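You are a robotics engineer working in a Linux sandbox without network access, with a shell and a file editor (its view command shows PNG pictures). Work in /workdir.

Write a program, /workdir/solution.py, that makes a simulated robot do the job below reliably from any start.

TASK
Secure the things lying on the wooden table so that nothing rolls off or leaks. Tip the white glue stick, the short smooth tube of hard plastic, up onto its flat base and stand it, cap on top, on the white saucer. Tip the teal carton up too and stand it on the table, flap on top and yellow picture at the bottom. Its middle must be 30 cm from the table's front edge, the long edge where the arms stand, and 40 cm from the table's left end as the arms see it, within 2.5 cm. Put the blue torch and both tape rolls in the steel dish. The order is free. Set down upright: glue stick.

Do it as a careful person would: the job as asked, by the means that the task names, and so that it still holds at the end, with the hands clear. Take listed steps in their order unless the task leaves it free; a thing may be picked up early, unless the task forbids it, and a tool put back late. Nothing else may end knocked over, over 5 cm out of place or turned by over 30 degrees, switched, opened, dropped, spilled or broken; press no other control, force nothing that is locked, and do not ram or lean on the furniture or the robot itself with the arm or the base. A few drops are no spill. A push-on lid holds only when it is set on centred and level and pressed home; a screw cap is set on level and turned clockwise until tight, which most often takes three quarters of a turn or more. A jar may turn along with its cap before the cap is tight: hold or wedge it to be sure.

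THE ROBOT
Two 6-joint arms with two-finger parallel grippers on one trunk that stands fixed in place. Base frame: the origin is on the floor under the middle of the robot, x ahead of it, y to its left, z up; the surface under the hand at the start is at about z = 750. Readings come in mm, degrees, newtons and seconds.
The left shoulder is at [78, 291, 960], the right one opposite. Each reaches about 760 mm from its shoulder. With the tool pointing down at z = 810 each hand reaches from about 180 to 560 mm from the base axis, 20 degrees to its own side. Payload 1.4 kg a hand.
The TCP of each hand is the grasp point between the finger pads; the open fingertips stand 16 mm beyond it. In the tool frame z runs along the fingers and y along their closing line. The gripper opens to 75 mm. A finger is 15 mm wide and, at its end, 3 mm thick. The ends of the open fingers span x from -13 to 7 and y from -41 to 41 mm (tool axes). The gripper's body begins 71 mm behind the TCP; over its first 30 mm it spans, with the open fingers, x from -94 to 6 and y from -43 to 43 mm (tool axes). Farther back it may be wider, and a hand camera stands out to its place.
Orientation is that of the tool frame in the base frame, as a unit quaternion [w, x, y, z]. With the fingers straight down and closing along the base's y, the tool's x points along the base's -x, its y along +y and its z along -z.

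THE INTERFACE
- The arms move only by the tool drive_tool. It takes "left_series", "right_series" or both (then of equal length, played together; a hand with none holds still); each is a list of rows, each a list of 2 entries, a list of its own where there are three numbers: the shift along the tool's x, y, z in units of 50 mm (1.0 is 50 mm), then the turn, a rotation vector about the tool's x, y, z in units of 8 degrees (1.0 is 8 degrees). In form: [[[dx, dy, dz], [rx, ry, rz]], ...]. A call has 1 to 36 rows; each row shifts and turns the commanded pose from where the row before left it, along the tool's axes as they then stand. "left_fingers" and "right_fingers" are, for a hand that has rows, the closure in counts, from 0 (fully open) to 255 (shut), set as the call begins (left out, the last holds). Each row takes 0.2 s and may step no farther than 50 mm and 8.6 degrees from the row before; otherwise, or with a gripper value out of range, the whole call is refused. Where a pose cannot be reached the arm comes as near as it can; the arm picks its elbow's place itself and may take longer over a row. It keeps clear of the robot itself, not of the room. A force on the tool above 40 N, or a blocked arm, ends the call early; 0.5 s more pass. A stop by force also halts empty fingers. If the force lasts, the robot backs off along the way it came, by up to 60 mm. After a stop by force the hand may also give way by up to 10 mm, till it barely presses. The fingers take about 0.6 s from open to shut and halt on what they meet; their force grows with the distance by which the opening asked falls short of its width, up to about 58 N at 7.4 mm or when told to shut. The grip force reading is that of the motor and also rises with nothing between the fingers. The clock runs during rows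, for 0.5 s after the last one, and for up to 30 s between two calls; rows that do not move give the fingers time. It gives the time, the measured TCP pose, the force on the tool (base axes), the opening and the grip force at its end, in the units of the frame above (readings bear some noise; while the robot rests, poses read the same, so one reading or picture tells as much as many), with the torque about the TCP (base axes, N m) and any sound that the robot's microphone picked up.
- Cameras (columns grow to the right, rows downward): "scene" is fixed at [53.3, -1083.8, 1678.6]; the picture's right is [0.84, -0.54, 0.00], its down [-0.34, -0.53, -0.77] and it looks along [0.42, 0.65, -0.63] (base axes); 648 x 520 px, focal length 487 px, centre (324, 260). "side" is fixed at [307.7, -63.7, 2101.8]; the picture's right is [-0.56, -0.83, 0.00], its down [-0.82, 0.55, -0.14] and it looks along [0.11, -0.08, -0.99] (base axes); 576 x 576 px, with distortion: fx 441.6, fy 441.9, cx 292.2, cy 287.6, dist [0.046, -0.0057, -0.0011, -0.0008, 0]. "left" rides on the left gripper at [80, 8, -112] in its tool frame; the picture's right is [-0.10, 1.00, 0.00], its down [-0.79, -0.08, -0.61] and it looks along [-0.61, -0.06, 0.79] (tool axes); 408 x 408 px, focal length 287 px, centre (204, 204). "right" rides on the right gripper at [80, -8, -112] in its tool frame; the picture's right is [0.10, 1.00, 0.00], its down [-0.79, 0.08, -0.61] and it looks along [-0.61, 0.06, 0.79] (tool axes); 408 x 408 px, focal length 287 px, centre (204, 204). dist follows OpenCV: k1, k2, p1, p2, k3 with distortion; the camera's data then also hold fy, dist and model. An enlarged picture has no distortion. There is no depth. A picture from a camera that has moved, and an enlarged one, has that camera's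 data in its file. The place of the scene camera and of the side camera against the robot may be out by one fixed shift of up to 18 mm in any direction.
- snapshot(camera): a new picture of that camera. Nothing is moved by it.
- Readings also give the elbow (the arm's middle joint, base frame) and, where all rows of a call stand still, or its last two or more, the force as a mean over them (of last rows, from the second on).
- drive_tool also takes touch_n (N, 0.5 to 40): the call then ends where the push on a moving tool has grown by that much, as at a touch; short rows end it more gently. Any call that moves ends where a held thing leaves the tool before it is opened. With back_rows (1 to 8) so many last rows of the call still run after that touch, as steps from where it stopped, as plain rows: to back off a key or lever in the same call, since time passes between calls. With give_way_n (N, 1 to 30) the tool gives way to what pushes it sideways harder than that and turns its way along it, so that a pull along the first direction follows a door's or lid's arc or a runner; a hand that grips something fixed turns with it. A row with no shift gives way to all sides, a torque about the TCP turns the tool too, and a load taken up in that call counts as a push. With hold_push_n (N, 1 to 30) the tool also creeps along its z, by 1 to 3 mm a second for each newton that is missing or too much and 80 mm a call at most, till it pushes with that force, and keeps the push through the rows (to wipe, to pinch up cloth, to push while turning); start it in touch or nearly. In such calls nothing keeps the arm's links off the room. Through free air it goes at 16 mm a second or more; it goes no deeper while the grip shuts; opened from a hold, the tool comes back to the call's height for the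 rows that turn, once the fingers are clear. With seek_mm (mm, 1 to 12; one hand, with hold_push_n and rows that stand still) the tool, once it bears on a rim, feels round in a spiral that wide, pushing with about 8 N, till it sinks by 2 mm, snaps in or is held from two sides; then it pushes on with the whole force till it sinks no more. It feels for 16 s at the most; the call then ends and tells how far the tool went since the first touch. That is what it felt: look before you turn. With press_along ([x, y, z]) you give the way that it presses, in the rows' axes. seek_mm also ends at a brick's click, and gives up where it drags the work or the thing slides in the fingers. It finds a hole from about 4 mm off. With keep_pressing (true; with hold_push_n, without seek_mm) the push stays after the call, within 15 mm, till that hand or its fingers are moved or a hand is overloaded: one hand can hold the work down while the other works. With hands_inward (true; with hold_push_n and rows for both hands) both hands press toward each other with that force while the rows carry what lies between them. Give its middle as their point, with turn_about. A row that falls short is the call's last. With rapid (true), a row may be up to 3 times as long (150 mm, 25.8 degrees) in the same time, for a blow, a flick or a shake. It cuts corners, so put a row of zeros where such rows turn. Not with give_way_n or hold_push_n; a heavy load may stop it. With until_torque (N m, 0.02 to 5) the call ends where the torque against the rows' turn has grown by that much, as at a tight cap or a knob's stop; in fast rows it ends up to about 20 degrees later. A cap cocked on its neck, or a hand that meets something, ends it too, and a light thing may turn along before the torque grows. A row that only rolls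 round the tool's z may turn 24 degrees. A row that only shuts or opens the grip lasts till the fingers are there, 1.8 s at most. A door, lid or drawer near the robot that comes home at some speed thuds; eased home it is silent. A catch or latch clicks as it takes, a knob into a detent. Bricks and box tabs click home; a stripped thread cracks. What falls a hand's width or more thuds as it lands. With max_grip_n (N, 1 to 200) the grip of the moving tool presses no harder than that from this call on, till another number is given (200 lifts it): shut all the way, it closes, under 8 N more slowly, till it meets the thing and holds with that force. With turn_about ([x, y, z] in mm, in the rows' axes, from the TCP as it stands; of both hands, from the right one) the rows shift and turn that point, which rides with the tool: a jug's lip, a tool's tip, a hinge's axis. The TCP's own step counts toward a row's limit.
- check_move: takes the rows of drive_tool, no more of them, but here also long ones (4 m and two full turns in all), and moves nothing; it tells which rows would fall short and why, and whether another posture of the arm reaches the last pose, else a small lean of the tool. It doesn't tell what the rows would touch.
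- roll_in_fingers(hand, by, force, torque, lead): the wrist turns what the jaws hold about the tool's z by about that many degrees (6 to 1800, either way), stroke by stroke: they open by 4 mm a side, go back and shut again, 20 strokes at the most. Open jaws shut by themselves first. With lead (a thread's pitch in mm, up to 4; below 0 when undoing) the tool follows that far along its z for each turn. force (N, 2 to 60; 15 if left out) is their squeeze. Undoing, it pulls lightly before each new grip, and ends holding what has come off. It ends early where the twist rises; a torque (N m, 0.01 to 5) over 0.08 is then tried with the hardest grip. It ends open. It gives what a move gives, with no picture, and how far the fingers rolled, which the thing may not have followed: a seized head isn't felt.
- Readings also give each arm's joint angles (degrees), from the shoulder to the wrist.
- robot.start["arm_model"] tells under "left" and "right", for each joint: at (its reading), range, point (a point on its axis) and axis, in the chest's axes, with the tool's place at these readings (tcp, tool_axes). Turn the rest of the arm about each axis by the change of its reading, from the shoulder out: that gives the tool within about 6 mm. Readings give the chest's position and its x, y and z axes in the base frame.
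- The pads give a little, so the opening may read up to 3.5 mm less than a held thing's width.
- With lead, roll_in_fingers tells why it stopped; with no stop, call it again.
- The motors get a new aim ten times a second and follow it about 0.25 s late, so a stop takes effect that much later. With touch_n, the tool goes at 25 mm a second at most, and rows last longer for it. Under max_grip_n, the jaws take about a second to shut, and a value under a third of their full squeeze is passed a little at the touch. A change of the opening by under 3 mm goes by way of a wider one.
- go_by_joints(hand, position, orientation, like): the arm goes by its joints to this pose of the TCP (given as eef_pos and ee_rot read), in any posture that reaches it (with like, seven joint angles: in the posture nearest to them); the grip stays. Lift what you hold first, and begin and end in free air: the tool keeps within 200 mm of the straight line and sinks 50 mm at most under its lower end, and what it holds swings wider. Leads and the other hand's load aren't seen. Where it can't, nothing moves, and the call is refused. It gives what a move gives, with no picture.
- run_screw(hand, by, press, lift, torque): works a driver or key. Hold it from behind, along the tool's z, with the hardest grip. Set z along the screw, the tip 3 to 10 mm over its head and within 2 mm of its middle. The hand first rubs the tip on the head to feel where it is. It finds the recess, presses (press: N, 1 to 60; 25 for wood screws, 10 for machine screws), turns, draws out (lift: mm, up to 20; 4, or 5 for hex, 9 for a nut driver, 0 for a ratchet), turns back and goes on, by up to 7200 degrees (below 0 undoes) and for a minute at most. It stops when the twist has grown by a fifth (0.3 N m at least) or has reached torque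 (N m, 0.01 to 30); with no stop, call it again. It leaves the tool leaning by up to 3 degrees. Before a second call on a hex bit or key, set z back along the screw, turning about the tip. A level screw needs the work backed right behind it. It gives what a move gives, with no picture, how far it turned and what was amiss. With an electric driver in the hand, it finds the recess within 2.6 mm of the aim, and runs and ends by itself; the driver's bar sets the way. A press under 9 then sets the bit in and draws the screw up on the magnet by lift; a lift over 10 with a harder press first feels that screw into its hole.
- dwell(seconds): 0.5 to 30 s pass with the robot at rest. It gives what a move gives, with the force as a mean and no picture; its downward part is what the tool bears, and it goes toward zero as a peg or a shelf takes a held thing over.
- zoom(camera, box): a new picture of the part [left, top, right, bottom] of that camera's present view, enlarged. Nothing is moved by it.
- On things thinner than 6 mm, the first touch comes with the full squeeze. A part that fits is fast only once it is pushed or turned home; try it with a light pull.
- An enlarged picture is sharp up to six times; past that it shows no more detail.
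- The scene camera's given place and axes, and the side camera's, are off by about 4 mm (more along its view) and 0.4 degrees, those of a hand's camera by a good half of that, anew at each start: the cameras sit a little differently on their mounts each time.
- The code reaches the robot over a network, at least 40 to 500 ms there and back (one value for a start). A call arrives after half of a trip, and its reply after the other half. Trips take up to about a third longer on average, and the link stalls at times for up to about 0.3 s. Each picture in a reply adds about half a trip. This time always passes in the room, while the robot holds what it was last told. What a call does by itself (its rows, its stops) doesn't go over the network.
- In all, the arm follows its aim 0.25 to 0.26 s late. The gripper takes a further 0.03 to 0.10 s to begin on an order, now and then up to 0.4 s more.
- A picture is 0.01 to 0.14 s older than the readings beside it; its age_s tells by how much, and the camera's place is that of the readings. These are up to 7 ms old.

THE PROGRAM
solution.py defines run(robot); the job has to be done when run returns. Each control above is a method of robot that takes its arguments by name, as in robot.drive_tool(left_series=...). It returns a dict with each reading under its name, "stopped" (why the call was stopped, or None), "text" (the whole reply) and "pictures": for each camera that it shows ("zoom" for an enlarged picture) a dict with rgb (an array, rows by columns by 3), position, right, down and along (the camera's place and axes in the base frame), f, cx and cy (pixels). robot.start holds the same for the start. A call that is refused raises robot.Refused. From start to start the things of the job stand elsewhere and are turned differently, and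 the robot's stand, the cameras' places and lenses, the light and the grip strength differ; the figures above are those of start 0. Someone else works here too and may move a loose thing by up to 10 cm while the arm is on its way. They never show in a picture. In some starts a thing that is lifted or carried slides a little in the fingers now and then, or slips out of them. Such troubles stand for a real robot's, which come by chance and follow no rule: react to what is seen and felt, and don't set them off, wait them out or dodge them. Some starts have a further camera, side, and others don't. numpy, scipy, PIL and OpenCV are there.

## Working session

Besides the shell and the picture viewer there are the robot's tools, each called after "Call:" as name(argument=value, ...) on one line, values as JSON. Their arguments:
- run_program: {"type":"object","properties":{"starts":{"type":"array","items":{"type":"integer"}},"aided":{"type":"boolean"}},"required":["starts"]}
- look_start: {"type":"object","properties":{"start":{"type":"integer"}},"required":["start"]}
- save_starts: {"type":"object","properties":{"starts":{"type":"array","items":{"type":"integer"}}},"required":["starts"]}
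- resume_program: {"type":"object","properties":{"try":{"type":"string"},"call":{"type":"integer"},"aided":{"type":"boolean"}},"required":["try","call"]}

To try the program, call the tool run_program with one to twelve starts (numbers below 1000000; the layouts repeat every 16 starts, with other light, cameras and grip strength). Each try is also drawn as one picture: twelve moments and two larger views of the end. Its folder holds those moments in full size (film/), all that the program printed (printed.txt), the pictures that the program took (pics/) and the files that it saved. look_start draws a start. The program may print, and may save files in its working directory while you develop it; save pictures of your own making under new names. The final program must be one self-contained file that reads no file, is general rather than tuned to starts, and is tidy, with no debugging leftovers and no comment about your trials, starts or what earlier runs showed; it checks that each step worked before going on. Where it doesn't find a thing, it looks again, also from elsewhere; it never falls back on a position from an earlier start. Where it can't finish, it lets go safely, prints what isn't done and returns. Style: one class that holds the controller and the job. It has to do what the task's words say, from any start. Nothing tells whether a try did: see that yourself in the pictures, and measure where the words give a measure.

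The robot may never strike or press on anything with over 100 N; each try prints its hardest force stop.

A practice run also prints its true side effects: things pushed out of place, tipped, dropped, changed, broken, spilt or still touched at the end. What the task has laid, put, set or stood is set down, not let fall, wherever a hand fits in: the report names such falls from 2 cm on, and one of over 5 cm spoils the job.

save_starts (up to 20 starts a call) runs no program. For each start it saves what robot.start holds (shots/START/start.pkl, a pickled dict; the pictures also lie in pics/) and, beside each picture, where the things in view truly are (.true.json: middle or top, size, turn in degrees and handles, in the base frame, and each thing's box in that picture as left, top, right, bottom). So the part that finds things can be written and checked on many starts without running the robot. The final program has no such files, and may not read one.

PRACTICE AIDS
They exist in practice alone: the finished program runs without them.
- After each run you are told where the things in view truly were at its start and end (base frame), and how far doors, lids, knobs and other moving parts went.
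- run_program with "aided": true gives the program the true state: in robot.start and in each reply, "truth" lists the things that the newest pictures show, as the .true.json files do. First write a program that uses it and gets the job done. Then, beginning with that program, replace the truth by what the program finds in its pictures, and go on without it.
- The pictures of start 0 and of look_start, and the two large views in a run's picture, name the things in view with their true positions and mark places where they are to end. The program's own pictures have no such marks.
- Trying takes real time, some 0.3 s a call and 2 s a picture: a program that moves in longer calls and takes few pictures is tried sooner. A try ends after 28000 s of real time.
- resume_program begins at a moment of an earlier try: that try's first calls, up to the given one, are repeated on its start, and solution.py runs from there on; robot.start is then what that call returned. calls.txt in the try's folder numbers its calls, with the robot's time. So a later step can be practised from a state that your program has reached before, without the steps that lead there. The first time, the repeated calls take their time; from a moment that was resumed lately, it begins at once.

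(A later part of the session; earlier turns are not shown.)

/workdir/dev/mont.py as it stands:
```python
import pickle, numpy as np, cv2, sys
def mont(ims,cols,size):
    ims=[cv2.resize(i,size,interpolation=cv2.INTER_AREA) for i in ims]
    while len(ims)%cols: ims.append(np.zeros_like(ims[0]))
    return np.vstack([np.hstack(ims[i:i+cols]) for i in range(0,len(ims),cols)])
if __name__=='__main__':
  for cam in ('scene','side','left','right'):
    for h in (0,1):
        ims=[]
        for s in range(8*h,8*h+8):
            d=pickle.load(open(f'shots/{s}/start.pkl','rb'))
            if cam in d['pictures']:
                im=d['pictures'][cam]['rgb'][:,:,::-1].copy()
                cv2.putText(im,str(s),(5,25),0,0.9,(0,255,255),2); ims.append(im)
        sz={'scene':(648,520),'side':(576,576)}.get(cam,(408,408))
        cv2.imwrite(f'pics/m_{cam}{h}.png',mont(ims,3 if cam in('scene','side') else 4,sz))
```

View /workdir/runs/008_start5/film.png

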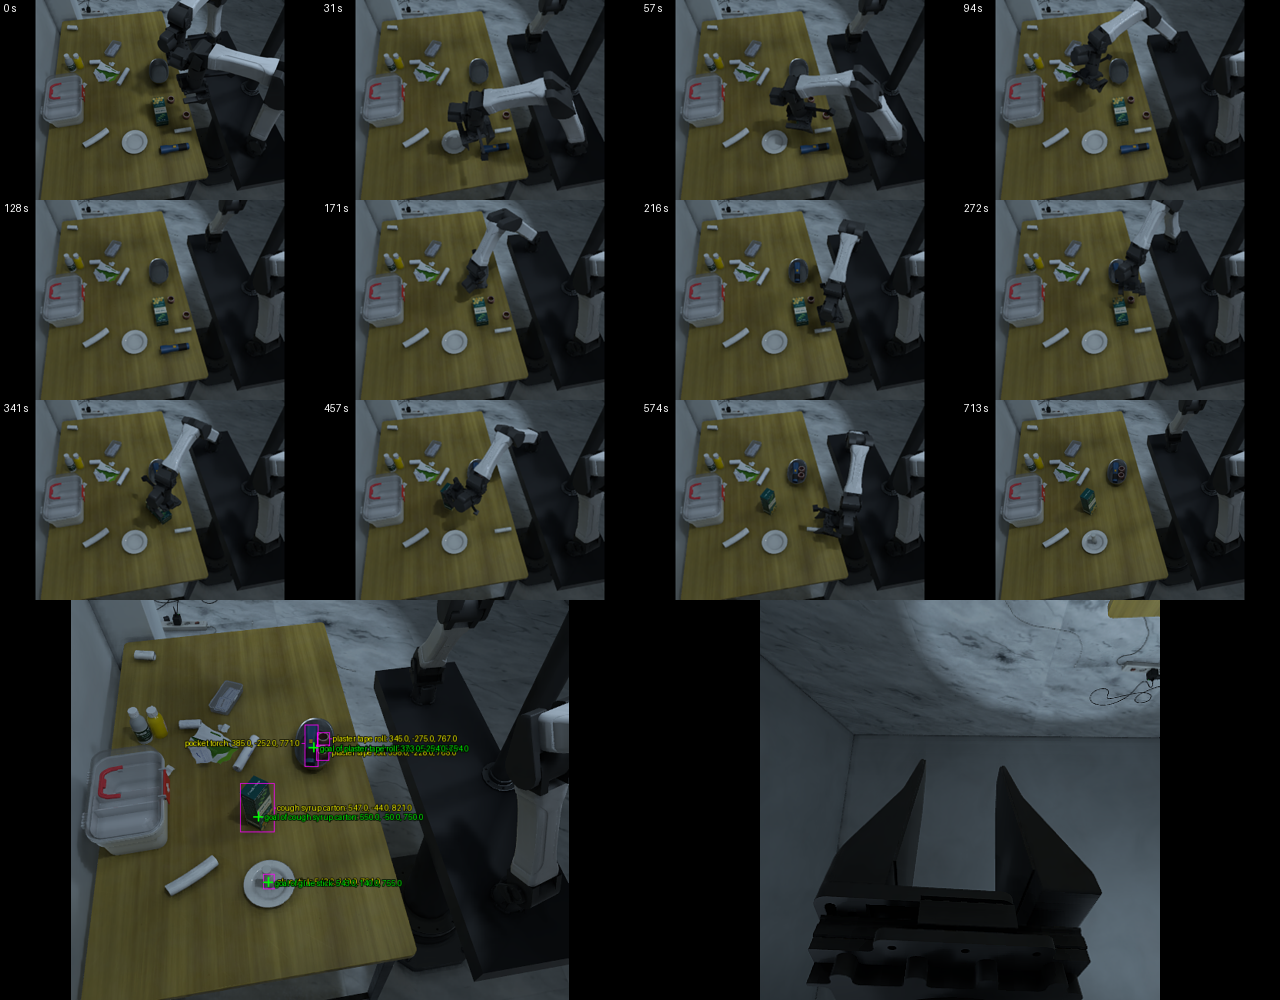

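```bash
cd /workdir/runs/008_start5; ls | head -60 | tr '\n' ' '; cut -c1-170 dbg.txt | head -150
```

```text
calls.txt d01_scene.jpg d02_right.jpg d03_right.jpg d04_right.jpg d05_scene.jpg d06_right.jpg d07_right.jpg d08_right.jpg d09_scene.jpg d10_right.jpg d11_scene.jpg d12_right.jpg d13_right.jpg d14_scene.jpg d15_right.jpg d16_right.jpg d17_right.jpg d18_scene.jpg d19_right.jpg d20_right.jpg d21_scene.jpg d22_left.jpg d23_left.jpg d24_scene.jpg d25_right.jpg d26_right.jpg d27_scene.jpg d28_left.jpg d29_left.jpg d30_left.jpg d31_scene.jpg dbg.txt film film.png log.pkl pics printed.txt solution.py states.pkl [37 t=114 cpu=22] corner [250.4 347.8 750. ] -0.19 sights 11
[37 t=114 cpu=22] left [-0.2 -0.1 -0.6 -2.1 -2.4  1.8 -6.2  3.5 -0.5  1.7  0.6  0.7 -0.1 -0.1 -0.1] 2
[37 t=114 cpu=22] right [ 0.3  0.2 -0.3  3.8  1.5  1.2 17.6 -4.1  0.7  2.6 -1.2 -3.4  0.1 -0.1  0.1] 2
[37 t=114 cpu=23]   search scene dish [ 368.2 -261.9  750. ] 0.87
[37 t=114 cpu=23]   search scene saucer [548.3 137.6 750. ] 1.0
[37 t=114 cpu=25]   search scene carton [403.6  -2.8 771. ] 0.8
[37 t=114 cpu=25]   search scene torch [371.6 200.9 767. ] 0.81
[37 t=114 cpu=27]   search scene glue stick [313.1 115.1 760. ] 1.0
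[37 t=114 cpu=28]   search scene tape roll [279.2  40.2 762.5] 0.85
[37 t=114 cpu=28]   search scene tape roll [336.2 -63.2 768. ] 0.77
[37 t=114 cpu=29] torch r goal v0.96 lean 32>32 [ 381. -260.  777.]
[38 t=128 cpu=29]   fingers 75.0 -> 74.9 0.0
[41 t=143 cpu=29]   travel right [  73.3   69.1   44.5   52.7  119.3 -109.8] miss [ 0.2 -0.2  0.3 -0.1 -0.2  0.2]
[42 t=143 cpu=29]   confirm right torch [369.7 201.6 767. ] d [-1.9  0.7] 1.0 0.81
[43 t=145 cpu=29]   fingers 49.3 -> 49.0 0.1
[44 t=147 cpu=29]   straight [350.8 201.4 796.9] miss [ 0.2 -2.5 -1.6] F [0.  4.4 1.4] w 49.0
[45 t=148 cpu=29]   settle [ 0.2 -2.5 -1.6] -> [-1.9  0.7  1.4] [0.1 0.1 0.2] calls 1 bias [ 0.   0.2 -0.7  0.3 -0.   0.1]
[46 t=150 cpu=29]   straight [350.8 201.4 772.9] miss [-0.3  0.6  2.4] F [-1.9 -7.3  1.3] w 49.0
[47 t=152 cpu=29]   settle [-0.3  0.6  2.4] -> [-0.7  0.6  0.2] [ 0.1  0.1 -0. ] calls 1 bias [ 0.   0.3 -0.4 -0.  -0.  -0.1]
[48 t=154 cpu=29]   fingers 0.0 -> 28.7 26.0
[49 t=156 cpu=29]   straight [350.8 201.4 820.9] miss [-1.1 -3.4 -9.9] F [ 2.6 10.8 -3.8] w 28.7
[50 t=161 cpu=29]   travel right [ 31.2  37.9 102.4  55.4 114.8 -53.2] miss [-0.   0.9 -0.4 -0.2 -0.7  0.1]
[51 t=161 cpu=30]   confirm right dish [ 364.3 -266.4  750. ] d [-4.  -4.6] 2.0 0.81
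[52 t=164 cpu=30]   straight [ 381.4 -240.6  798. ] miss [ 0.1  2.1 -3.2] F [0.8 0.7 0.3] w 28.7
[54 t=167 cpu=30]   settle [ 0.1  2.1 -3.2] -> [-1.1  0.3 -0.8] [ 0.2  0.5 -0.3] calls 2 bias [ 0.   0.2 -0.4  0.5  0.8  0.1]
[55 t=168 cpu=30]   straight [ 381.4 -240.6  794. ] miss [-1.5  0.7 -2.3] F [-0.1  1.1  0.4] w 28.7
[56 t=170 cpu=30]   straight [ 381.4 -240.6  791. ] miss [-0.6 -0.8  0.2] F [-2.7 -2.2  1.6] w 28.7
[57 t=171 cpu=30]   straight [ 381.4 -240.6  788. ] miss [-0.5  0.4  2.4] F [-1.  -1.1  1.7] w 28.7
[58 t=173 cpu=30]   straight [ 381.4 -240.6  785. ] miss [ 0.4 -0.1  4.1] F [-2.   0.   4.4] w 28.7
[59 t=174 cpu=30]   straight [ 381.4 -240.6  782. ] miss [0.6 0.  6.8] F [-3.  -0.9  5.5] w 28.7
[60 t=176 cpu=30]   straight [ 381.9 -240.6  788.8] miss [-0.5 -0.4  2.3] F [-3.  -1.8  1.3] w 28.7
[61 t=177 cpu=30]   fingers 37.3 -> 37.5 0.1
[62 t=180 cpu=30]   straight [ 381.5 -241.8  839.6] miss [ 0.1 -0.5 -0.2] F [ 1.   1.  -1.7] w 37.5
[63 t=181 cpu=30]   fingers 75.0 -> 74.7 0.0
[64 t=181 cpu=30]   confirm right torch [ 372.6 -257.1  777.1] d [-8.   2.5] 6.2 0.43
[65 t=187 cpu=30]   travel right [-10.  -5. 100.  80.  90.   0.] miss [-0.1  0.1 -1.   0.8  0.9  0.1]
[71 t=193 cpu=31]   confirm scene saucer [548.3 137.6 750. ] d [-0. -0.] 0.0 1.0
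[71 t=193 cpu=31]   confirm scene carton [403.5  -2.5 771. ] d [-0.   0.3] -0.0 0.8
[71 t=193 cpu=31]   confirm scene glue stick [313.1 115.1 760. ] d [ 0. -0.] 0.0 1.0
[71 t=193 cpu=31]   confirm scene tape roll [279.2  40.6 762.5] d [0.  0.4] 0.0 0.8
[71 t=193 cpu=31]   confirm scene tape roll [336.3 -63.5 768. ] d [ 0.  -0.3] -0.1 0.79
[71 t=193 cpu=31]   confirm scene dish [ 371.8 -261.4  750. ] d [3.6 0.5] -2.3 0.83
[71 t=193 cpu=31]   search scene torch [ 383.9 -354.3  767. ] 0.07
[71 t=193 cpu=33] tape  r goal v1.33 lean 5>5 [ 343. -286.  769.]
[72 t=200 cpu=33]   fingers 75.0 -> 74.7 0.1
[74 t=210 cpu=33]   travel right [ 61.4  39.1  87.9  44.7  86.1 -29.5] miss [ 0.1 -0.   0.1  0.  -0.1  0.2]
[75 t=210 cpu=34]   confirm right tape roll [276.8  43.2 762.5] d [-2.4  2.6] 0.0 0.99
[76 t=212 cpu=34]   fingers 56.0 -> 55.2 0.2
[77 t=214 cpu=34]   straight [276.8  43.2 798.5] miss [-0.6  0.2  0.7] F [ 0.2 -0.2  2.3] w 55.2
[77 t=214 cpu=34]   settle [-0.6  0.2  0.7] -> [-0.6  0.2  0.7] [ 0.  -0.   0.2] calls 0 bias [0. 0. 0. 0. 0. 0.]
[78 t=216 cpu=34]   straight [276.8  43.2 774.5] miss [-0.8 -2.  -0.2] F [-0.5 -0.3  1.1] w 55.2
[79 t=217 cpu=34]   settle [-0.8 -2.  -0.2] -> [-0.3  0.5  0.5] [-0.1  0.1  0.3] calls 1 bias [ 0.   0.2 -0.5  0.3  0.1 -0. ]
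[80 t=220 cpu=34]   fingers 0.0 -> 34.7 13.6
[81 t=222 cpu=34]   straight [276.8  43.2 822.5] miss [-0.  -0.  -2.5] F [-0.4  0.2 -1.8] w 34.7
[82 t=228 cpu=34]   travel right [  2.3  13.3 125.6  32.3  89.6  11.7] miss [ 0.1  0.3 -0.1  0.1  0.1  0.2]
[83 t=228 cpu=34]   confirm right dish [ 369.8 -262.   750. ] d [-2.  -0.6] 0.4 0.94
[84 t=230 cpu=34]   straight [ 342.9 -285.6  796. ] miss [ 0.6  0.4 -0.9] F [-3.7  1.2  2.4] w 34.7
[84 t=230 cpu=34]   settle [ 0.6  0.4 -0.9] -> [ 0.6  0.4 -0.9] [0.  0.4 0.2] calls 0 bias [ 0.   0.2 -0.5  0.3  0.1 -0. ]
[85 t=232 cpu=34]   straight [ 342.9 -285.6  792. ] miss [ 0.7 -0.8 -0.1] F [-0.9  0.6  0.9] w 34.7
[86 t=233 cpu=34]   straight [ 342.9 -285.6  789. ] miss [2.7 0.9 2.3] F [ 1.6 -0.9 -0.5] w 34.7
[87 t=235 cpu=34]   straight [ 342.9 -285.6  786. ] miss [ 0.5 -0.7 -0.3] F [-0.3  0.   2. ] w 34.7
[88 t=236 cpu=34]   straight [ 342.9 -285.6  783. ] miss [0.5 0.4 2. ] F [-0.5 -1.   4.9] w 34.7
[89 t=238 cpu=34]   straight [ 342.9 -285.6  780. ] miss [ 0.9 -0.2  4.7] F [-0.5  0.1  7.6] w 34.7
[90 t=239 cpu=34]   straight [ 342.9 -285.6  777. ] miss [ 1.  -0.1  7.3] F [-0.6  0.3  9.3] w 34.7
[91 t=241 cpu=34]   straight [ 344.  -285.6  784.3] miss [ 0.3 -0.3  1.2] F [-1.6 -0.3  1.1] w 34.7
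[92 t=242 cpu=34]   fingers 44.0 -> 43.9 0.0
[93 t=244 cpu=34]   straight [ 344.3 -286.4  833.6] miss [0.7 0.  0. ] F [ 0.6  1.2 -2.4] w 43.9
[94 t=246 cpu=34]   fingers 75.0 -> 74.7 0.2
[95 t=246 cpu=34]   confirm right tape roll [ 343.2 -281.6  769. ] d [0.3 4. ] 0.0 0.7
[96 t=249 cpu=34]   travel right [-10.  -5. 100.  80.  90.   0.] miss [-0.1  0.  -0.1 -0.   0.   0. ]
[102 t=256 cpu=35]   confirm scene saucer [548.2 137.6 750. ] d [-0. -0.] 0.0 1.0
[102 t=256 cpu=35]   confirm scene carton [403.5  -2.7 771. ] d [-0.1 -0.2] -0.0 0.8
[102 t=256 cpu=35]   confirm scene glue stick [313.1 115.1 760. ] d [ 0. -0.] -0.0 1.0
[102 t=256 cpu=35]   confirm scene tape roll [336.3 -63.3 768. ] d [0.  0.2] -0.4 0.79
[102 t=256 cpu=35]   confirm scene dish [ 371.9 -258.5  750. ] d [0.1 2.9] 0.3 0.85
[102 t=256 cpu=36]   search scene torch [ 374.5 -350.9  767. ] 0.07
[102 t=256 cpu=36]   search scene tape roll [331.2 -85.6 762.5] 0.13
[102 t=256 cpu=38] tape  r goal v0.20 lean 20>20 [ 350. -225.  772.]
[103 t=262 cpu=38]   fingers 75.0 -> 74.7 0.2
[105 t=272 cpu=38]   travel right [ 41.2  20.2 118.   21.5  76.5 -36.5] miss [-0.  -0.2  0.4 -0.1 -0.3  0. ]
[106 t=272 cpu=38]   confirm right tape roll [333.2 -66.2 768. ] d [-3.1 -2.9] -4.8 0.45
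[106 t=272 cpu=38] RECOVER
[107 t=274 cpu=38]   fingers 75.0 -> 74.7 0.0
[108 t=276 cpu=38]   straight [334.5 -64.  870.8] miss [-0.3 -0.6 -0.7] F [ 0.1 -0.2 -2.6] w 74.7
[109 t=281 cpu=38]   travel right [-10.  -5. 100.  80.  90.   0.] miss [ 0.2 -0.2  0.2 -0.2  0.1 -0.1]
[115 t=287 cpu=39]   confirm scene saucer [548.2 137.6 750. ] d [-0. -0.] 0.0 1.0
[115 t=287 cpu=39]   confirm scene carton [403.5  -2.6 771. ] d [-0.  0.] -0.0 0.79
[115 t=287 cpu=39]   confirm scene glue stick [313.1 115.1 760. ] d [-0. -0.] -0.1 1.0
[115 t=287 cpu=39]   confirm scene tape roll [336.2 -63.3 768. ] d [-0. -0.] 0.8 0.8
[115 t=287 cpu=39]   confirm scene dish [ 372.1 -258.5  750. ] d [0.2 0. ] 0.3 0.84
[115 t=287 cpu=40]   search scene torch [ 374.4 -350.8  767. ] 0.07
[115 t=287 cpu=40]   search scene tape roll [330.7 -85.9 762.5] 0.12
[115 t=287 cpu=44] carto r stop v0.93 lean 0>0 [409. -13. 771.]
[116 t=296 cpu=44]   fingers 75.0 -> 74.7 0.1
[118 t=306 cpu=44]   travel right [ 46.4  52.6  65.2  58.4  88.5 -44.1] miss [ 0.2 -0.1  0.  -0.3 -0.1  0.1]
[119 t=306 cpu=44]   confirm right carton [403.3  -0.6 771. ] d [-0.2  2. ] 0.8 0.8
[120 t=308 cpu=44]   fingers 75.0 -> 74.7 0.0
[121 t=310 cpu=44]   straight [403.3  -0.6 795. ] miss [1.4 1.  1.5] F [-0.2  0.3  1.2] w 74.7
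[121 t=310 cpu=44]   settle [1.4 1.  1.5] -> [1.4 1.  1.5] [ 0.1 -0.1 -0.1] calls 0 bias [0. 0. 0. 0. 0. 0.]
[122 t=312 cpu=44]   straight [403.3  -0.6 771. ] miss [-0.4 -0.   1.5] F [ 0.7 -0.3  1.3] w 74.7
[122 t=312 cpu=44]   settle [-0.4 -0.   1.5] -> [-0.4 -0.   1.5] [ 0.2 -0.  -0.1] calls 0 bias [0. 0. 0. 0. 0. 0.]
[123 t=314 cpu=44]   fingers 0.0 -> 57.4 26.4
[124 t=316 cpu=44]   straight [403.3  -0.6 819. ] miss [-2.4 -1.9 -7.9] F [-0.1 -0.5 -3.9] w 57.4
[125 t=319 cpu=44]   travel right [ 46.5  46.9  75.7  53.6  88.5 -74.3] miss [-0.2  0.9  0.1 -0.1 -0.4 -0.1]
[126 t=321 cpu=44]   straight [409.2 -12.7 786. ] miss [-2.2  0.6 -3.3] F [0.3 0.4 0.3] w 57.4
[129 t=326 cpu=44]   settle [-2.2  0.6 -3.3] -> [ 0.8  0.1 -0.3] [ 0.  -0.  -0.1] calls 3 bias [-0.  -0.7 -0.1 -0.1  0.4 -0. ]
[130 t=327 cpu=44]   straight [409.2 -12.7 782. ] miss [1.5 2.  2. ] F [0.1 1.  0.1] w 57.4
[131 t=328 cpu=44]   straight [409.2 -12.7 779. ] miss [2.  1.7 2.4] F [ 3.1  3.1 -0.4] w 57.4
[132 t=330 cpu=44]   straight [409.2 -12.7 776. ] miss [0.  0.6 1.4] F [-3.7 -5.9  1.2] w 57.4
[133 t=331 cpu=44]   straight [409.2 -12.7 773. ] miss [1.2 0.6 2.9] F [-2.3 -2.4  0.8] w 57.4
[134 t=333 cpu=44]   straight [409.2 -12.7 770. ] miss [1.4 1.4 2.8] F [-0.4 -0.7  0. ] w 57.4
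[135 t=334 cpu=44]   straight [409.2 -12.7 767. ] miss [1.9 2.1 5. ] F [-2.3 -2.   1. ] w 57.4
[136 t=336 cpu=44]   straight [409.2 -12.7 764. ] miss [2.3 1.7 7.7] F [-0.8 -0.6  1.7] w 57.4
[137 t=337 cpu=44]   straight [411.5 -11.1 771.7] miss [ 0.7 -0.7  1.1] F [ 0.5  0.4 -0.4] w 57.4
[138 t=338 cpu=44]   fingers 75.0 -> 74.9 0.1
[139 t=340 cpu=44]   straight [412.5 -11.5 820.9] miss [1.1 0.3 3.1] F [-3.5 -4.3 -1.3] w 74.9
[140 t=342 cpu=44]   fingers 75.0 -> 74.9 0.2
[141 t=342 cpu=44]   confirm right carton [411.1  -9.9 771. ] d [1.9 2.9] -0.1 0.73
[142 t=349 cpu=44]   travel right [-10.  -5. 100.  80.  90.   0.] miss [ 0.  -0.3 -0.1 -0.   0.7  0.1]
[148 t=355 cpu=45]   confirm scene saucer [548.2 137.6 750. ] d [-0. -0.] 0.0 1.0
[148 t=355 cpu=45]   confirm scene carton [411.6 -12.  771. ] d [ 0.5 -2.2] -0.5 0.74
[148 t=355 cpu=45]   confirm scene glue stick [313.1 115.1 760. ] d [ 0. -0.] -0.0 1.0
[148 t=355 cpu=45]   confirm scene tape roll [336.3 -63.4 768. ] d [ 0.1 -0.1] -1.7 0.8
[148 t=355 cpu=46]   confirm scene dish [ 372.1 -258.5  750. ] d [-0.1 -0. ] -0.2 0.85
[148 t=355 cpu=46]   search scene torch [ 383.6 -354.3  767. ] 0.07
[148 t=355 cpu=46]   search scene tape roll [330.9 -85.8 762.5] 0.13
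[148 t=355 cpu=49] tape  r goal v0.48 lean 5>5 [ 350. -230.  775.]
[149 t=362 cpu=49]   fingers 75.0 -> 74.9 0.0
[151 t=372 cpu=49]   travel right [ 45.2  29.9 103.2  38.8  85.8 -33.2] miss [-0.  -0.   0.3  0.1 -0.   0.2]
[152 t=372 cpu=49]   confirm right tape roll [334.1 -67.2 768. ] d [-2.2 -3.8] 3.6 0.56
[153 t=374 cpu=49]   fingers 56.0 -> 56.2 0.0
[154 t=376 cpu=49]   straight [334.1 -67.2 798.5] miss [-0.6  0.6 -1.1] F [0.8 2.3 2. ] w 56.2
[154 t=376 cpu=49]   settle [-0.6  0.6 -1.1] -> [-0.6  0.6 -1.1] [0.1 0.3 0. ] calls 0 bias [0. 0. 0. 0. 0. 0.]
[155 t=378 cpu=49]   straight [334.1 -67.2 774.5] miss [ 0.1 -1.4 -0.4] F [2.4 2.7 0.9] w 56.2
[155 t=378 cpu=49]   settle [ 0.1 -1.4 -0.4] -> [ 0.1 -1.4 -0.4] [ 0.1 -0.  -0.1] calls 0 bias [0. 0. 0. 0. 0. 0.]
[156 t=380 cpu=49]   fingers 0.0 -> 34.5 13.5
[157 t=383 cpu=49]   straight [334.1 -67.2 822.5] miss [-1.3 -0.6 -0.7] F [-0.2 -1.2 -2.2] w 34.5
[158 t=387 cpu=49]   travel right [ 13.5  16.3 121.6  33.3  89.7  12.6] miss [ 0.1  0.2 -0.  -0.1  0.2  0.2]
[159 t=387 cpu=49]   confirm right dish [ 370.1 -260.6  750. ] d [-2.  -2.1] 1.9 0.86
[160 t=390 cpu=49]   straight [ 349.7 -230.1  796.1] miss [-3.3  1.2  3.4] F [-1.5  1.4  7.9] w 34.1
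[164 t=396 cpu=49]   settle [-3.3  1.2  3.4] -> [-3.4  0.   0.8] [0.1 0.8 0.2] calls 4 bias [-0.2  0.7  0.3 -2.   1.2 -0.1]
[165 t=397 cpu=49]   straight [ 349.7 -230.1  792.1] miss [-0.8 -2.7 -6.5] F [ 2.2  0.4 -1.2] w 34.0
[166 t=398 cpu=49]   straight [ 349.7 -230.1  789.1] miss [ 0.5 -3.4 -3.2] F [-2.2 -0.5 -2.3] w 34.0
[167 t=400 cpu=49]   straight [ 349.7 -230.1  786.1] miss [ 1.5 -2.2 -3.8] F [-3.8 -0.4  1.2] w 34.0
[168 t=401 cpu=49]   straight [ 349.7 -230.1  783.1] miss [ 1.6 -2.4 -0.6] F [-1.9 -0.1  2. ] w 34.0
[169 t=403 cpu=49]   straight [ 349.7 -230.1  780.1] miss [ 1.5 -2.1  1.7] F [-1.  -1.   8.1] w 34.0
[170 t=404 cpu=49]   straight [ 349.7 -230.1  777.1] miss [ 1.5 -2.9  4.1] F [-0.7  0.6  9.1] w 34.0
[171 t=406 cpu=49]   straight [ 349.7 -230.1  774.1] miss [ 2.5 -2.1  5.8] F [-0.5  0.  10.8] w 34.1
[172 t=407 cpu=49]   straight [ 352.2 -232.2  779.9] miss [ 0.9 -1.3  0.9] F [-2.2 -0.2  5. ] w 34.0
[173 t=409 cpu=49]   fingers 44.0 -> 44.1 0.0
```

```bash
cd /workdir/runs/008_start5; cut -c1-190 dbg.txt | tail -n +151 | grep -v -e 'confirm scene' -e 'fingers 75' | head -150; ls -l --time-style=full-iso pics | awk '{print $7,$9}' | sed -n '2p;20p;60p;100p;150p' ; tail -3 calls.txt
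```

```text
[174 t=411 cpu=49]   straight [ 355.  -233.2  828.7] miss [ 5.2 -1.1 -4.8] F [-2.5  0.  -2.4] w 44.1
[176 t=412 cpu=50]   confirm right tape roll [ 355.7 -235.1  774.6] d [ 6.1 -4.9] 18.0 0.72
[177 t=416 cpu=50]   travel right [-10.  -5. 100.  80.  90.   0.] miss [-0.2  0.6  0.5 -1.9  1.2 -0.2]
[183 t=422 cpu=51]   search scene torch None 0.0
[183 t=422 cpu=51]   search scene tape roll None 0.0
[183 t=422 cpu=51]   search scene tape roll None 0.0
[183 t=422 cpu=52] carto r goal v1.40 lean 20>70 [549. -53. 821.]
[186 t=439 cpu=52]   travel right [ 52.6  57.   62.9  64.7 106.9 -66.4] miss [ 0.1 -0.4  0.6 -1.  -0.3 -0. ]
[187 t=439 cpu=52]   confirm right carton [409.4  -9.5 771. ] d [-2.1  2.4] 0.5 0.67
[189 t=442 cpu=52]   straight [409.4  -9.5 795.4] miss [-1.1  1.7  0.1] F [1.9 1.6 1.9] w 75.0
[189 t=442 cpu=52]   settle [-1.1  1.7  0.1] -> [-1.1  1.7  0.1] [ 0.4 -0.1  0.1] calls 0 bias [0. 0. 0. 0. 0. 0.]
[190 t=444 cpu=52]   straight [409.4  -9.5 771.4] miss [-0.1  0.2  1. ] F [-0.1  0.   1.7] w 75.0
[190 t=444 cpu=52]   settle [-0.1  0.2  1. ] -> [-0.1  0.2  1. ] [ 0.4  0.  -0.1] calls 0 bias [0. 0. 0. 0. 0. 0.]
[191 t=446 cpu=52]   fingers 0.0 -> 54.1 20.8
[192 t=449 cpu=52]   straight [409.4  -9.5 819.4] miss [-2.  -1.3 -8.7] F [ 1.5  3.2 -4.4] w 54.0
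[193 t=456 cpu=52]   travel right [ 43.   54.5  66.8  36.9 157.7  69.8] miss [-0.1  0.3  0.6  0.  -1.4 -0.2]
[194 t=459 cpu=52]   straight [548.8 -52.9 836. ] miss [-5.1 -0.2 -9. ] F [-0.9 -0.9 -0.6] w 54.0
[198 t=464 cpu=52]   settle [-5.1 -0.2 -9. ] -> [-0.7 -0.1 -2.7] [-0.1  0.2  0.1] calls 4 bias [-0.  -0.9 -0.5 -0.6  1.4 -0.1]
[199 t=466 cpu=52]   straight [548.8 -52.9 832. ] miss [2.  1.4 1.6] F [-1.6 -1.1 -0.8] w 54.0
[200 t=467 cpu=52]   straight [548.8 -52.9 829. ] miss [1.  2.3 4.8] F [ 1.3  0.9 -0.4] w 54.0
[201 t=468 cpu=52]   straight [548.8 -52.9 826. ] miss [ 1.1 -0.4  2.3] F [ 0.2  1.7 -0.5] w 54.0
[202 t=470 cpu=52]   straight [548.8 -52.9 823. ] miss [0.7 2.4 5.1] F [-4.2 -6.5  0.3] w 54.0
[203 t=471 cpu=52]   straight [549.4 -50.5 828.1] miss [1.3 0.2 1.4] F [-0.5 -0.2 -1.3] w 54.0
[205 t=475 cpu=52]   straight [511.5 -17.2 848.7] miss [ 3.9  2.4 12.8] F [ -5.1 -11.2   1.3] w 75.0
[207 t=477 cpu=52]   confirm right carton [553.4 -52.2 821. ] d [4.3 1. ] -9.5 0.4
[208 t=483 cpu=52]   travel right [-10.  -5. 100.  80.  90.   0.] miss [-0.3 -0.8  0.3 -0.5  1.2 -0.3]
[214 t=490 cpu=56]   search scene carton [552.3 -49.  821. ] 0.58
[214 t=490 cpu=56]   search scene torch None 0.0
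[214 t=490 cpu=56]   search scene tape roll None 0.0
[214 t=490 cpu=56]   search scene tape roll None 0.0
[214 t=490 cpu=60] glue  l stop v0.91 lean 0>0 [350. 107. 760.]
[217 t=508 cpu=60]   travel left [ 32.6  27.4 110.3  45.3  92.4  30.4] miss [-0.4  0.1 -0.2  0.1 -0.1 -0.1]
[218 t=508 cpu=60]   confirm left glue stick [314.9 114.4 760. ] d [ 1.7 -0.6] -0.3 1.0
[219 t=510 cpu=60]   fingers 40.0 -> 40.0 0.1
[220 t=512 cpu=60]   straight [308.9 114.5 792. ] miss [-1.6  2.2 -0.4] F [-0.6  1.3  1.4] w 40.0
[222 t=515 cpu=60]   settle [-1.6  2.2 -0.4] -> [ 0.2 -0.9  0.2] [-0.  -0.1 -0.1] calls 2 bias [ 0.3  0.   0.  -0.   0.1  0.2]
[223 t=517 cpu=60]   straight [308.9 114.5 768. ] miss [0.3 0.3 0.6] F [ 0.2 -0.6  2.6] w 40.0
[223 t=517 cpu=60]   settle [0.3 0.3 0.6] -> [0.3 0.3 0.6] [-0.1 -0.1  0.1] calls 0 bias [ 0.3  0.   0.  -0.   0.1  0.2]
[224 t=520 cpu=60]   fingers 0.0 -> 19.5 15.9
[225 t=522 cpu=60]   straight [308.9 114.5 816. ] miss [-0.4 -0.6 -0.4] F [-2.2  3.2 -1.5] w 19.5
[226 t=524 cpu=60]   travel left [32.  34.6 98.5 49.8 92.4 14.8] miss [ 0.1 -0.1  0.1  0.2 -0.   0.2]
[227 t=526 cpu=60]   straight [343.8 109.  783. ] miss [-0.8  0.   1.2] F [-0.7  0.   1.4] w 19.5
[227 t=526 cpu=60]   settle [-0.8  0.   1.2] -> [-0.8  0.   1.2] [0.2 0.1 0. ] calls 0 bias [ 0.3  0.   0.  -0.   0.1  0.2]
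[228 t=528 cpu=60]   straight [343.8 109.  779. ] miss [-0.8 -0.3  0.5] F [-1.8 -0.1  2.2] w 19.5
[229 t=529 cpu=60]   straight [343.8 109.  776. ] miss [-1.3  0.9  0.3] F [-0.9  0.3  0.7] w 19.5
[230 t=530 cpu=60]   straight [343.8 109.  773. ] miss [ 1.4 -1.7  1.3] F [-0.4 -0.3  1. ] w 19.5
[231 t=532 cpu=60]   straight [343.8 109.  770. ] miss [-0.9  0.5 -1.1] F [-1.7  1.4  0.3] w 19.5
[232 t=533 cpu=60]   straight [343.8 109.  767. ] miss [-0.5 -0.8  0.3] F [-0.2  0.3  1.1] w 19.5
[233 t=535 cpu=60]   straight [343.8 109.  764. ] miss [-0.1 -0.1  3.1] F [ 1.3 -1.1  4. ] w 19.5
[234 t=536 cpu=60]   straight [343.8 109.  761. ] miss [-0.7 -1.   6.2] F [ 0.1 -0.7  5.3] w 19.5
[235 t=538 cpu=60]   straight [343.2 108.  767.2] miss [-0.1  0.3  0.3] F [ 0.2  0.3 -0.9] w 19.5
[236 t=540 cpu=60]   fingers 40.0 -> 39.7 0.1
[237 t=542 cpu=60]   straight [343.1 108.4 815.5] miss [-0.8  0.2 -0.7] F [ 0.8 -0.8 -2. ] w 39.7
[239 t=543 cpu=60]   confirm left glue stick [350.6 105.2 760. ] d [ 1.  -2.3] 0.2 1.0
[240 t=547 cpu=60]   travel left [-10.  -5. 100.  80.  90.   0.] miss [ 0.1 -0.1  0.9 -0.2  0.3  0. ]
[246 t=553 cpu=64]   search scene carton [552.4 -49.  821. ] 0.6
[246 t=553 cpu=64]   search scene torch None 0.0
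[246 t=553 cpu=64]   search scene tape roll None 0.0
[246 t=553 cpu=64]   search scene tape roll None 0.0
[246 t=553 cpu=65] glue  r goal v1.36 lean 30>60 [548. 138. 796.]
[249 t=574 cpu=65]   travel right [ 71.2  54.1  73.8  46.3 118.6 -95.2] miss [ 0.1 -0.1  0.3 -0.5 -0.2  0.1]
[250 t=574 cpu=65]   confirm right glue stick [346.8 107.9 760. ] d [-2.1  2.1] 0.6 0.98
[251 t=576 cpu=65]   fingers 40.0 -> 40.0 0.0
[252 t=577 cpu=65]   straight [341.  109.4 791.9] miss [-0.9  0.5 -0.8] F [-0.4 -3.7  2.1] w 40.0
[252 t=577 cpu=65]   settle [-0.9  0.5 -0.8] -> [-0.9  0.5 -0.8] [0.  0.2 0. ] calls 0 bias [0. 0. 0. 0. 0. 0.]
[253 t=579 cpu=65]   straight [341.  109.4 767.9] miss [ 0.2 -1.   1.5] F [-0.8 -1.1  2.4] w 39.8
[257 t=585 cpu=65]   settle [ 0.2 -1.   1.5] -> [ 1.5 -0.3  2.1] [ 0.  -0.6  0.1] calls 4 bias [-0.1  0.3  0.2 -0.9 -0.3 -0.2]
[258 t=588 cpu=65]   fingers 0.0 -> 20.2 15.6
[259 t=590 cpu=65]   straight [341.  109.4 815.9] miss [-0.3  1.  -5.3] F [ 1.1  5.4 -2.7] w 20.2
[260 t=598 cpu=65]   travel right [ 52.1  64.   52.2  12.7 131.9  31.7] miss [-0.1  0.6 -0.4 -0.6 -0.3 -0.1]
[261 t=598 cpu=65]   confirm right saucer [543.9 133.  750. ] d [-4.3 -4.6] 0.0 0.94
[262 t=601 cpu=65]   STOP clock: 600.9 | left_eef_pos: [22.3, 506.5, 1189.4] | left_ee_rot: [-0.247, 0.708, -0.592, -0.296] | left_ft_force: [0.8, 0.4, 0.1] | left_torque: [0.0, -0.02, 0.05]
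[262 t=601 cpu=65] RECOVER
[263 t=603 cpu=65]   straight [539.1 138.3 856.4] miss [-0.  -0.7 -2.6] F [-0.3  0.1 -2.5] w 20.2
[264 t=610 cpu=65]   travel right [ 71.5  54.1  73.9  46.1 118.6 -95.5] miss [-0.2 -0.7  0.5 -0.5  0.  -0.3]
[265 t=613 cpu=65]   straight [341.  109.4 782.9] miss [ 0.4 -1.6  0.9] F [-0.7 -1.3  1.6] w 20.2
[267 t=616 cpu=65]   settle [ 0.4 -1.6  0.9] -> [ 0.5 -0.5 -1. ] [-0.  -0.1  0. ] calls 2 bias [ 0.1  0.4 -0.4  0.2  0.1  0.1]
[268 t=617 cpu=65]   straight [341.  109.4 778.9] miss [0.7 0.6 0.1] F [-1.3 -5.3  0.8] w 20.2
[269 t=618 cpu=65]   straight [341.  109.4 775.9] miss [ 1.   0.3 -0.2] F [-0.2  0.   0.6] w 20.2
[270 t=620 cpu=65]   straight [341.  109.4 772.9] miss [1.1 0.8 0.2] F [-0.9 -6.7  1.4] w 20.2
[271 t=621 cpu=65]   straight [341.  109.4 769.9] miss [0.1 1.8 1.7] F [ 0.  -0.2  2. ] w 20.2
[272 t=623 cpu=65]   straight [341.  109.4 766.9] miss [1.6 1.  2.6] F [-1.2 -2.7  2.2] w 20.2
[273 t=624 cpu=65]   straight [341.  109.4 763.9] miss [0.1 2.1 5.3] F [-0.2 -1.5  3.9] w 20.2
[274 t=625 cpu=65]   straight [341.1 111.5 769.1] miss [ 0.3 -1.1  0.9] F [-0.7 -3.4  0.3] w 20.2
[275 t=627 cpu=65]   fingers 40.0 -> 39.7 0.0
[276 t=629 cpu=65]   straight [341.8 110.7 818.2] miss [ 0.5  0.4 -2.3] F [-0.4 -3.3 -1.4] w 39.7
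[277 t=637 cpu=66]   travel right [-10.  -5. 100.  80.  90.   0.] miss [-0.2  0.2 -0.6  0.2 -0.4 -0.2]
[283 t=643 cpu=69]   search scene carton [552.3 -49.  821. ] 0.61
[283 t=643 cpu=69]   search scene torch None 0.0
[283 t=643 cpu=69]   search scene tape roll None 0.0
[283 t=643 cpu=69]   search scene tape roll None 0.0
[283 t=643 cpu=70] glue  l goal v1.33 lean 35>55 [548. 138. 796.]
[286 t=659 cpu=70]   travel left [ 38.6  12.3 136.7   0.7 105.8  18. ] miss [ 0.7 -0.3  0.   0.4  0.1  0.9]
[287 t=659 cpu=70]   confirm left glue stick [349.4 103.6 760. ] d [ 0.4 -0. ] 0.1 0.99
[288 t=661 cpu=70]   fingers 40.0 -> 39.9 0.0
[289 t=663 cpu=70]   straight [343.6 105.1 793.1] miss [-1.2 -1.9  0.4] F [-0.6 -2.1  1.6] w 39.9
[289 t=663 cpu=70]   settle [-1.2 -1.9  0.4] -> [-1.2 -1.9  0.4] [-0.4  0.3  0.3] calls 0 bias [0. 0. 0. 0. 0. 0.]
[290 t=665 cpu=70]   straight [343.6 105.1 769.1] miss [-1.5 -2.   0.3] F [-0.6  0.   2.5] w 39.9
[292 t=668 cpu=70]   settle [-1.5 -2.   0.3] -> [ 0.4 -0.4  0.3] [-0.2  0.1 -0.1] calls 2 bias [-0.4  0.   0.1 -0.3  0.  -0.6]
[293 t=671 cpu=70]   fingers 0.0 -> 19.3 15.9
[294 t=673 cpu=70]   straight [343.6 105.1 817.1] miss [ 1.4 -2.1  1.5] F [ 0.1  0.3 -5. ] w 19.3
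[295 t=679 cpu=70]   travel left [-0.3 65.  60.  58.7 37.1 87.3] miss [-0.1  0.1  0.1 -0.2 -0.  -0.4]
[296 t=679 cpu=70]   confirm left saucer [549.6 136.1 750. ] d [ 1.5 -1.5] 0.0 0.91
[297 t=682 cpu=70]   straight [548.2 146.7 816.8] miss [ 1.5 -0.4  1.7] F [-2.9  0.5  1. ] w 19.3
[298 t=684 cpu=70]   settle [ 1.5 -0.4  1.7] -> [-0.4 -0.  -0.9] [-0.1 -0.4 -0. ] calls 1 bias [-0.4  0.3 -0.2  0.4 -0.  -0.6]
[299 t=685 cpu=70]   straight [548.2 146.7 812.8] miss [-1.4 -0.  -1.1] F [-3.2  0.5  1.3] w 19.3
[300 t=686 cpu=70]   straight [548.2 146.7 809.8] miss [-0.1 -0.6 -0.4] F [-2.9 -1.1  2.5] w 19.3
[301 t=688 cpu=70]   straight [548.2 146.7 806.8] miss [-1.   0.3 -1.4] F [-4.2 -1.   1.2] w 19.3
[302 t=690 cpu=70]   straight [548.2 146.7 803.8] miss [-0.4 -0.   0. ] F [-4.  -0.3  2.4] w 19.3
[303 t=691 cpu=70]   straight [548.2 146.7 800.8] miss [-0.4 -0.6  3. ] F [-2.3 -0.3  2.2] w 19.3
[304 t=692 cpu=70]   straight [548.2 146.7 797.8] miss [ 1.5 -0.1  5.9] F [-4.9 -1.4  3.3] w 19.3
[305 t=694 cpu=70]   straight [549.7 146.6 803.7] miss [-0.2 -0.7  0.6] F [0.7 0.7 0.7] w 19.3
[306 t=696 cpu=70]   fingers 40.0 -> 40.2 0.1
[307 t=698 cpu=70]   straight [549.2 191.6 835.2] miss [-1.6 -1.1 -6.1] F [-3.8 -1.5  0.3] w 40.2
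[309 t=699 cpu=70]   confirm left glue stick [549.6 134.7 795.8] d [ 1.5 -2.9] 0.0 0.53
[310 t=705 cpu=70]   travel left [-10.  -5. 100.  80.  90.   0.] miss [-0.6  0.2  0.   0.2 -0.6 -0.5]
[316 t=711 cpu=74]   search scene carton [552.4 -48.9 821. ] 0.61
[316 t=711 cpu=74]   search scene torch None 0.0
[316 t=711 cpu=77]   search scene glue stick [ 626.7 -326.9  760. ] 0.62
[316 t=711 cpu=77]   search scene tape roll None 0.0
[316 t=711 cpu=77]   search scene tape roll None 0.0
00:00:00.000000000 000_left.json
00:00:00.000000000 017_zoom.json
00:00:00.000000000 121_zoom.json
00:00:00.000000000 216_zoom.json
00:00:00.000000000 358_zoom.json
313 712.1 s zoom
314 712.7 s zoom
315 713.2 s zoom
```

```bash
cd /workdir; cat > dev/m.py <<'E'
import sys,glob,cv2; sys.path.insert(0,'/workdir/dev')
from mont import mont
import numpy as np
d=glob.glob(f'/workdir/runs/{int(sys.argv[1]):03d}_*')[0]
fs=sorted(glob.glob(d+'/d*.jpg'))
if len(sys.argv)>2: fs=[f for f in fs if str(int(f.split('/')[-1][1:3])) in sys.argv[2:]]
else: fs=[f for f in fs if 'scene' not in f]
ims=[cv2.imread(f) for f in fs]
for i,f in zip(ims,fs): cv2.putText(i,f.split('/')[-1][1:3],(4,36),0,.6,(255,255,255),2)
n=len(ims); cols=min(n,6 if n>12 else 4 if n>4 else 2); sz=min(1900//cols,900 if n<3 else 470)
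cv2.imwrite('/workdir/pics/t.png',mont(ims,cols,(sz,sz)))
E
python3 dev/m.py 8
```

```text
(no output)
```

View /workdir/pics/t.png

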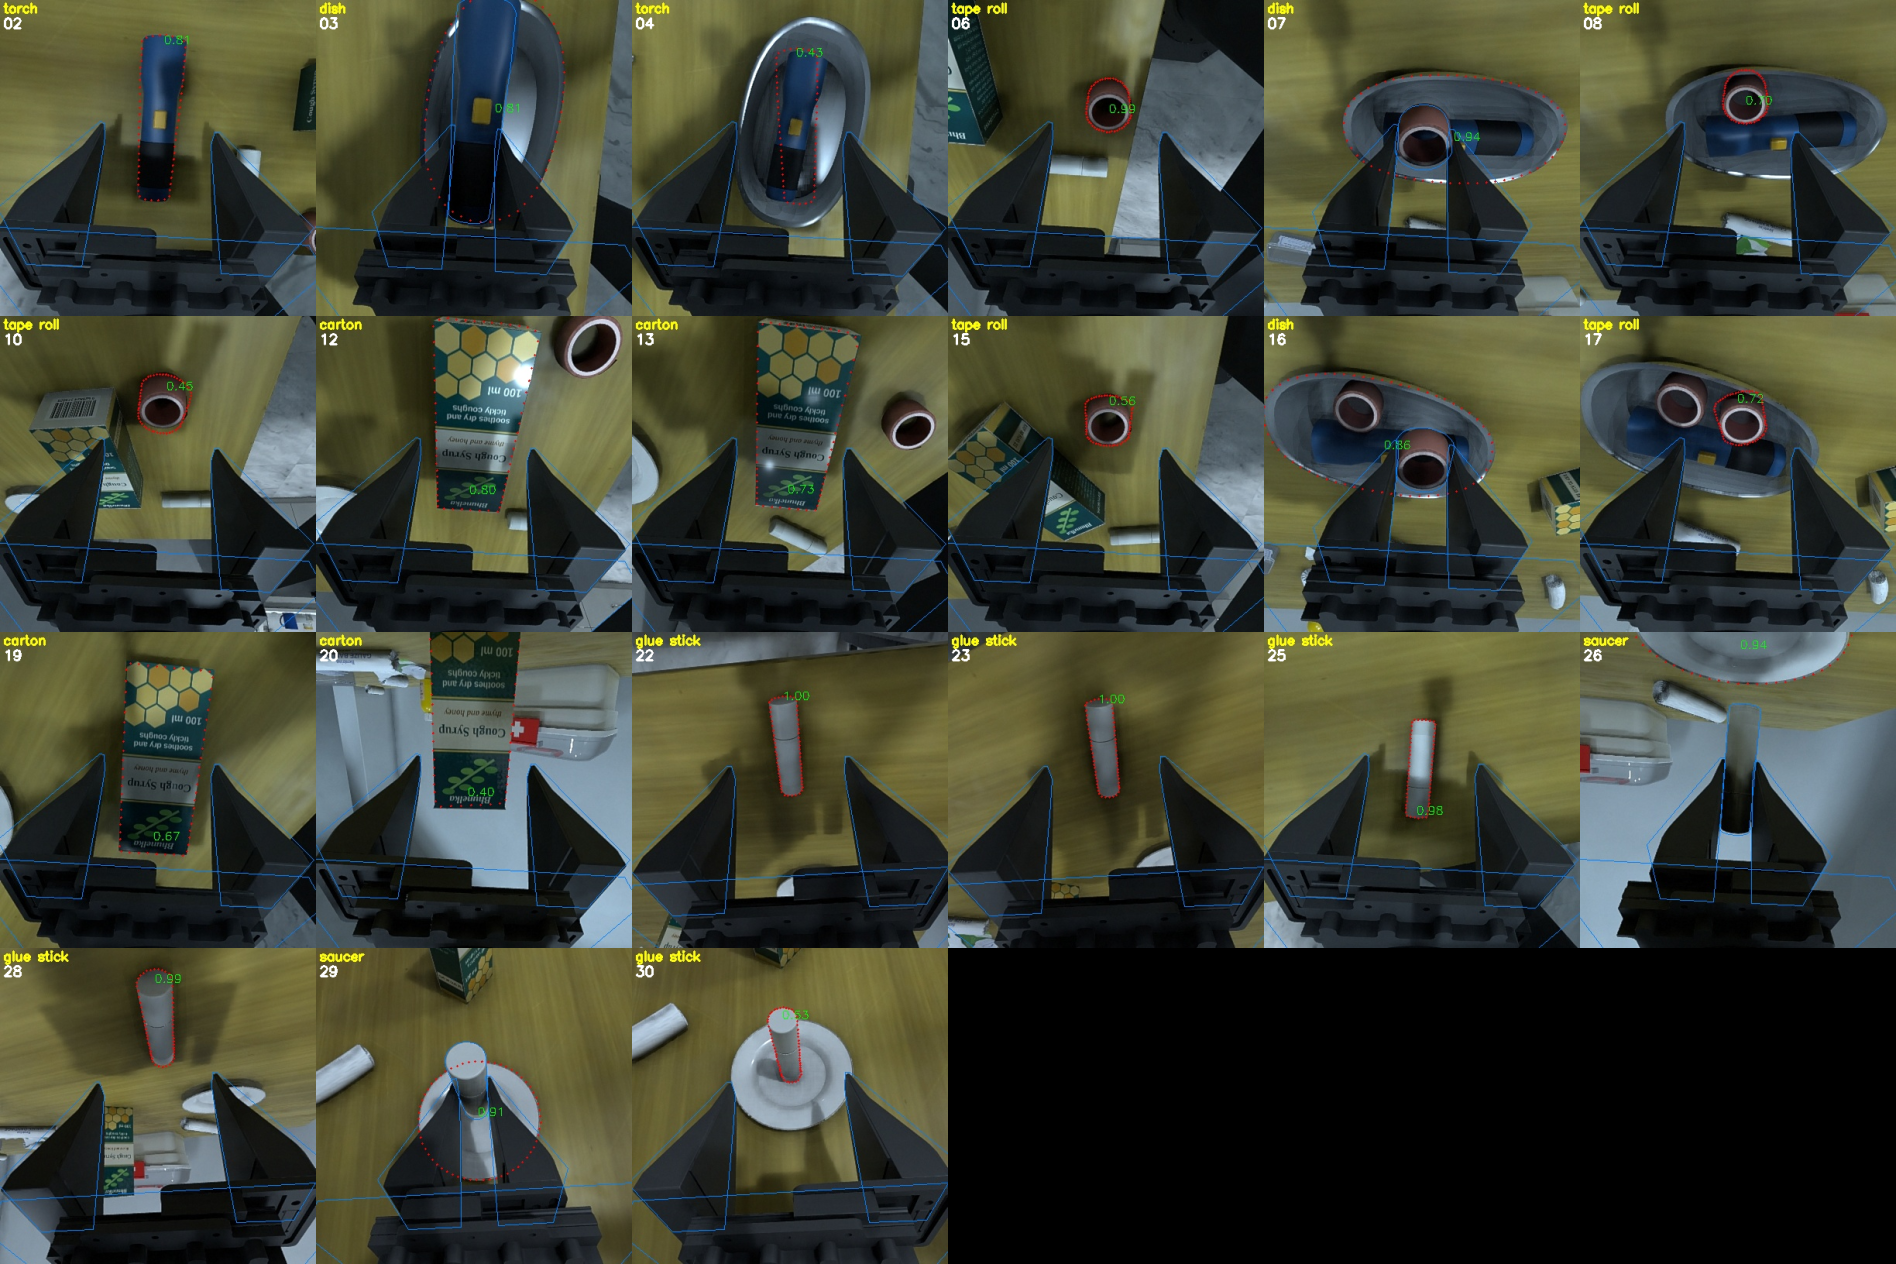

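```bash
cd /workdir; python3 - <<'E'
import pickle,cv2,numpy as np,sys
sys.path.insert(0,'dev')
S=pickle.load(open('runs/008_start5/states.pkl','rb'))
a=cv2.imread('runs/008_start5/d01_scene.jpg'); print(a.shape)
b=np.clip(S[-1]['shot'].rgb[...,::-1]*1.6,0,255).astype(np.uint8)
cv2.imwrite('pics/t.png',np.hstack([a,b]))
E
```

```text
(993, 891, 3)Traceback (most recent call last):
  File "<stdin>", line 6, in <module>
    return _nx.concatenate(arrs, 1, dtype=dtype, casting=casting)
           ~~~~~~~~~~~~~~~^^^^^^^^^^^^^^^^^^^^^^^^^^^^^^^^^^^^^^^
ValueError: all the input array dimensions except for the concatenation axis must match exactly, but along dimension 0, the array at index 0 has size 993 and the array at index 1 has size 989
```

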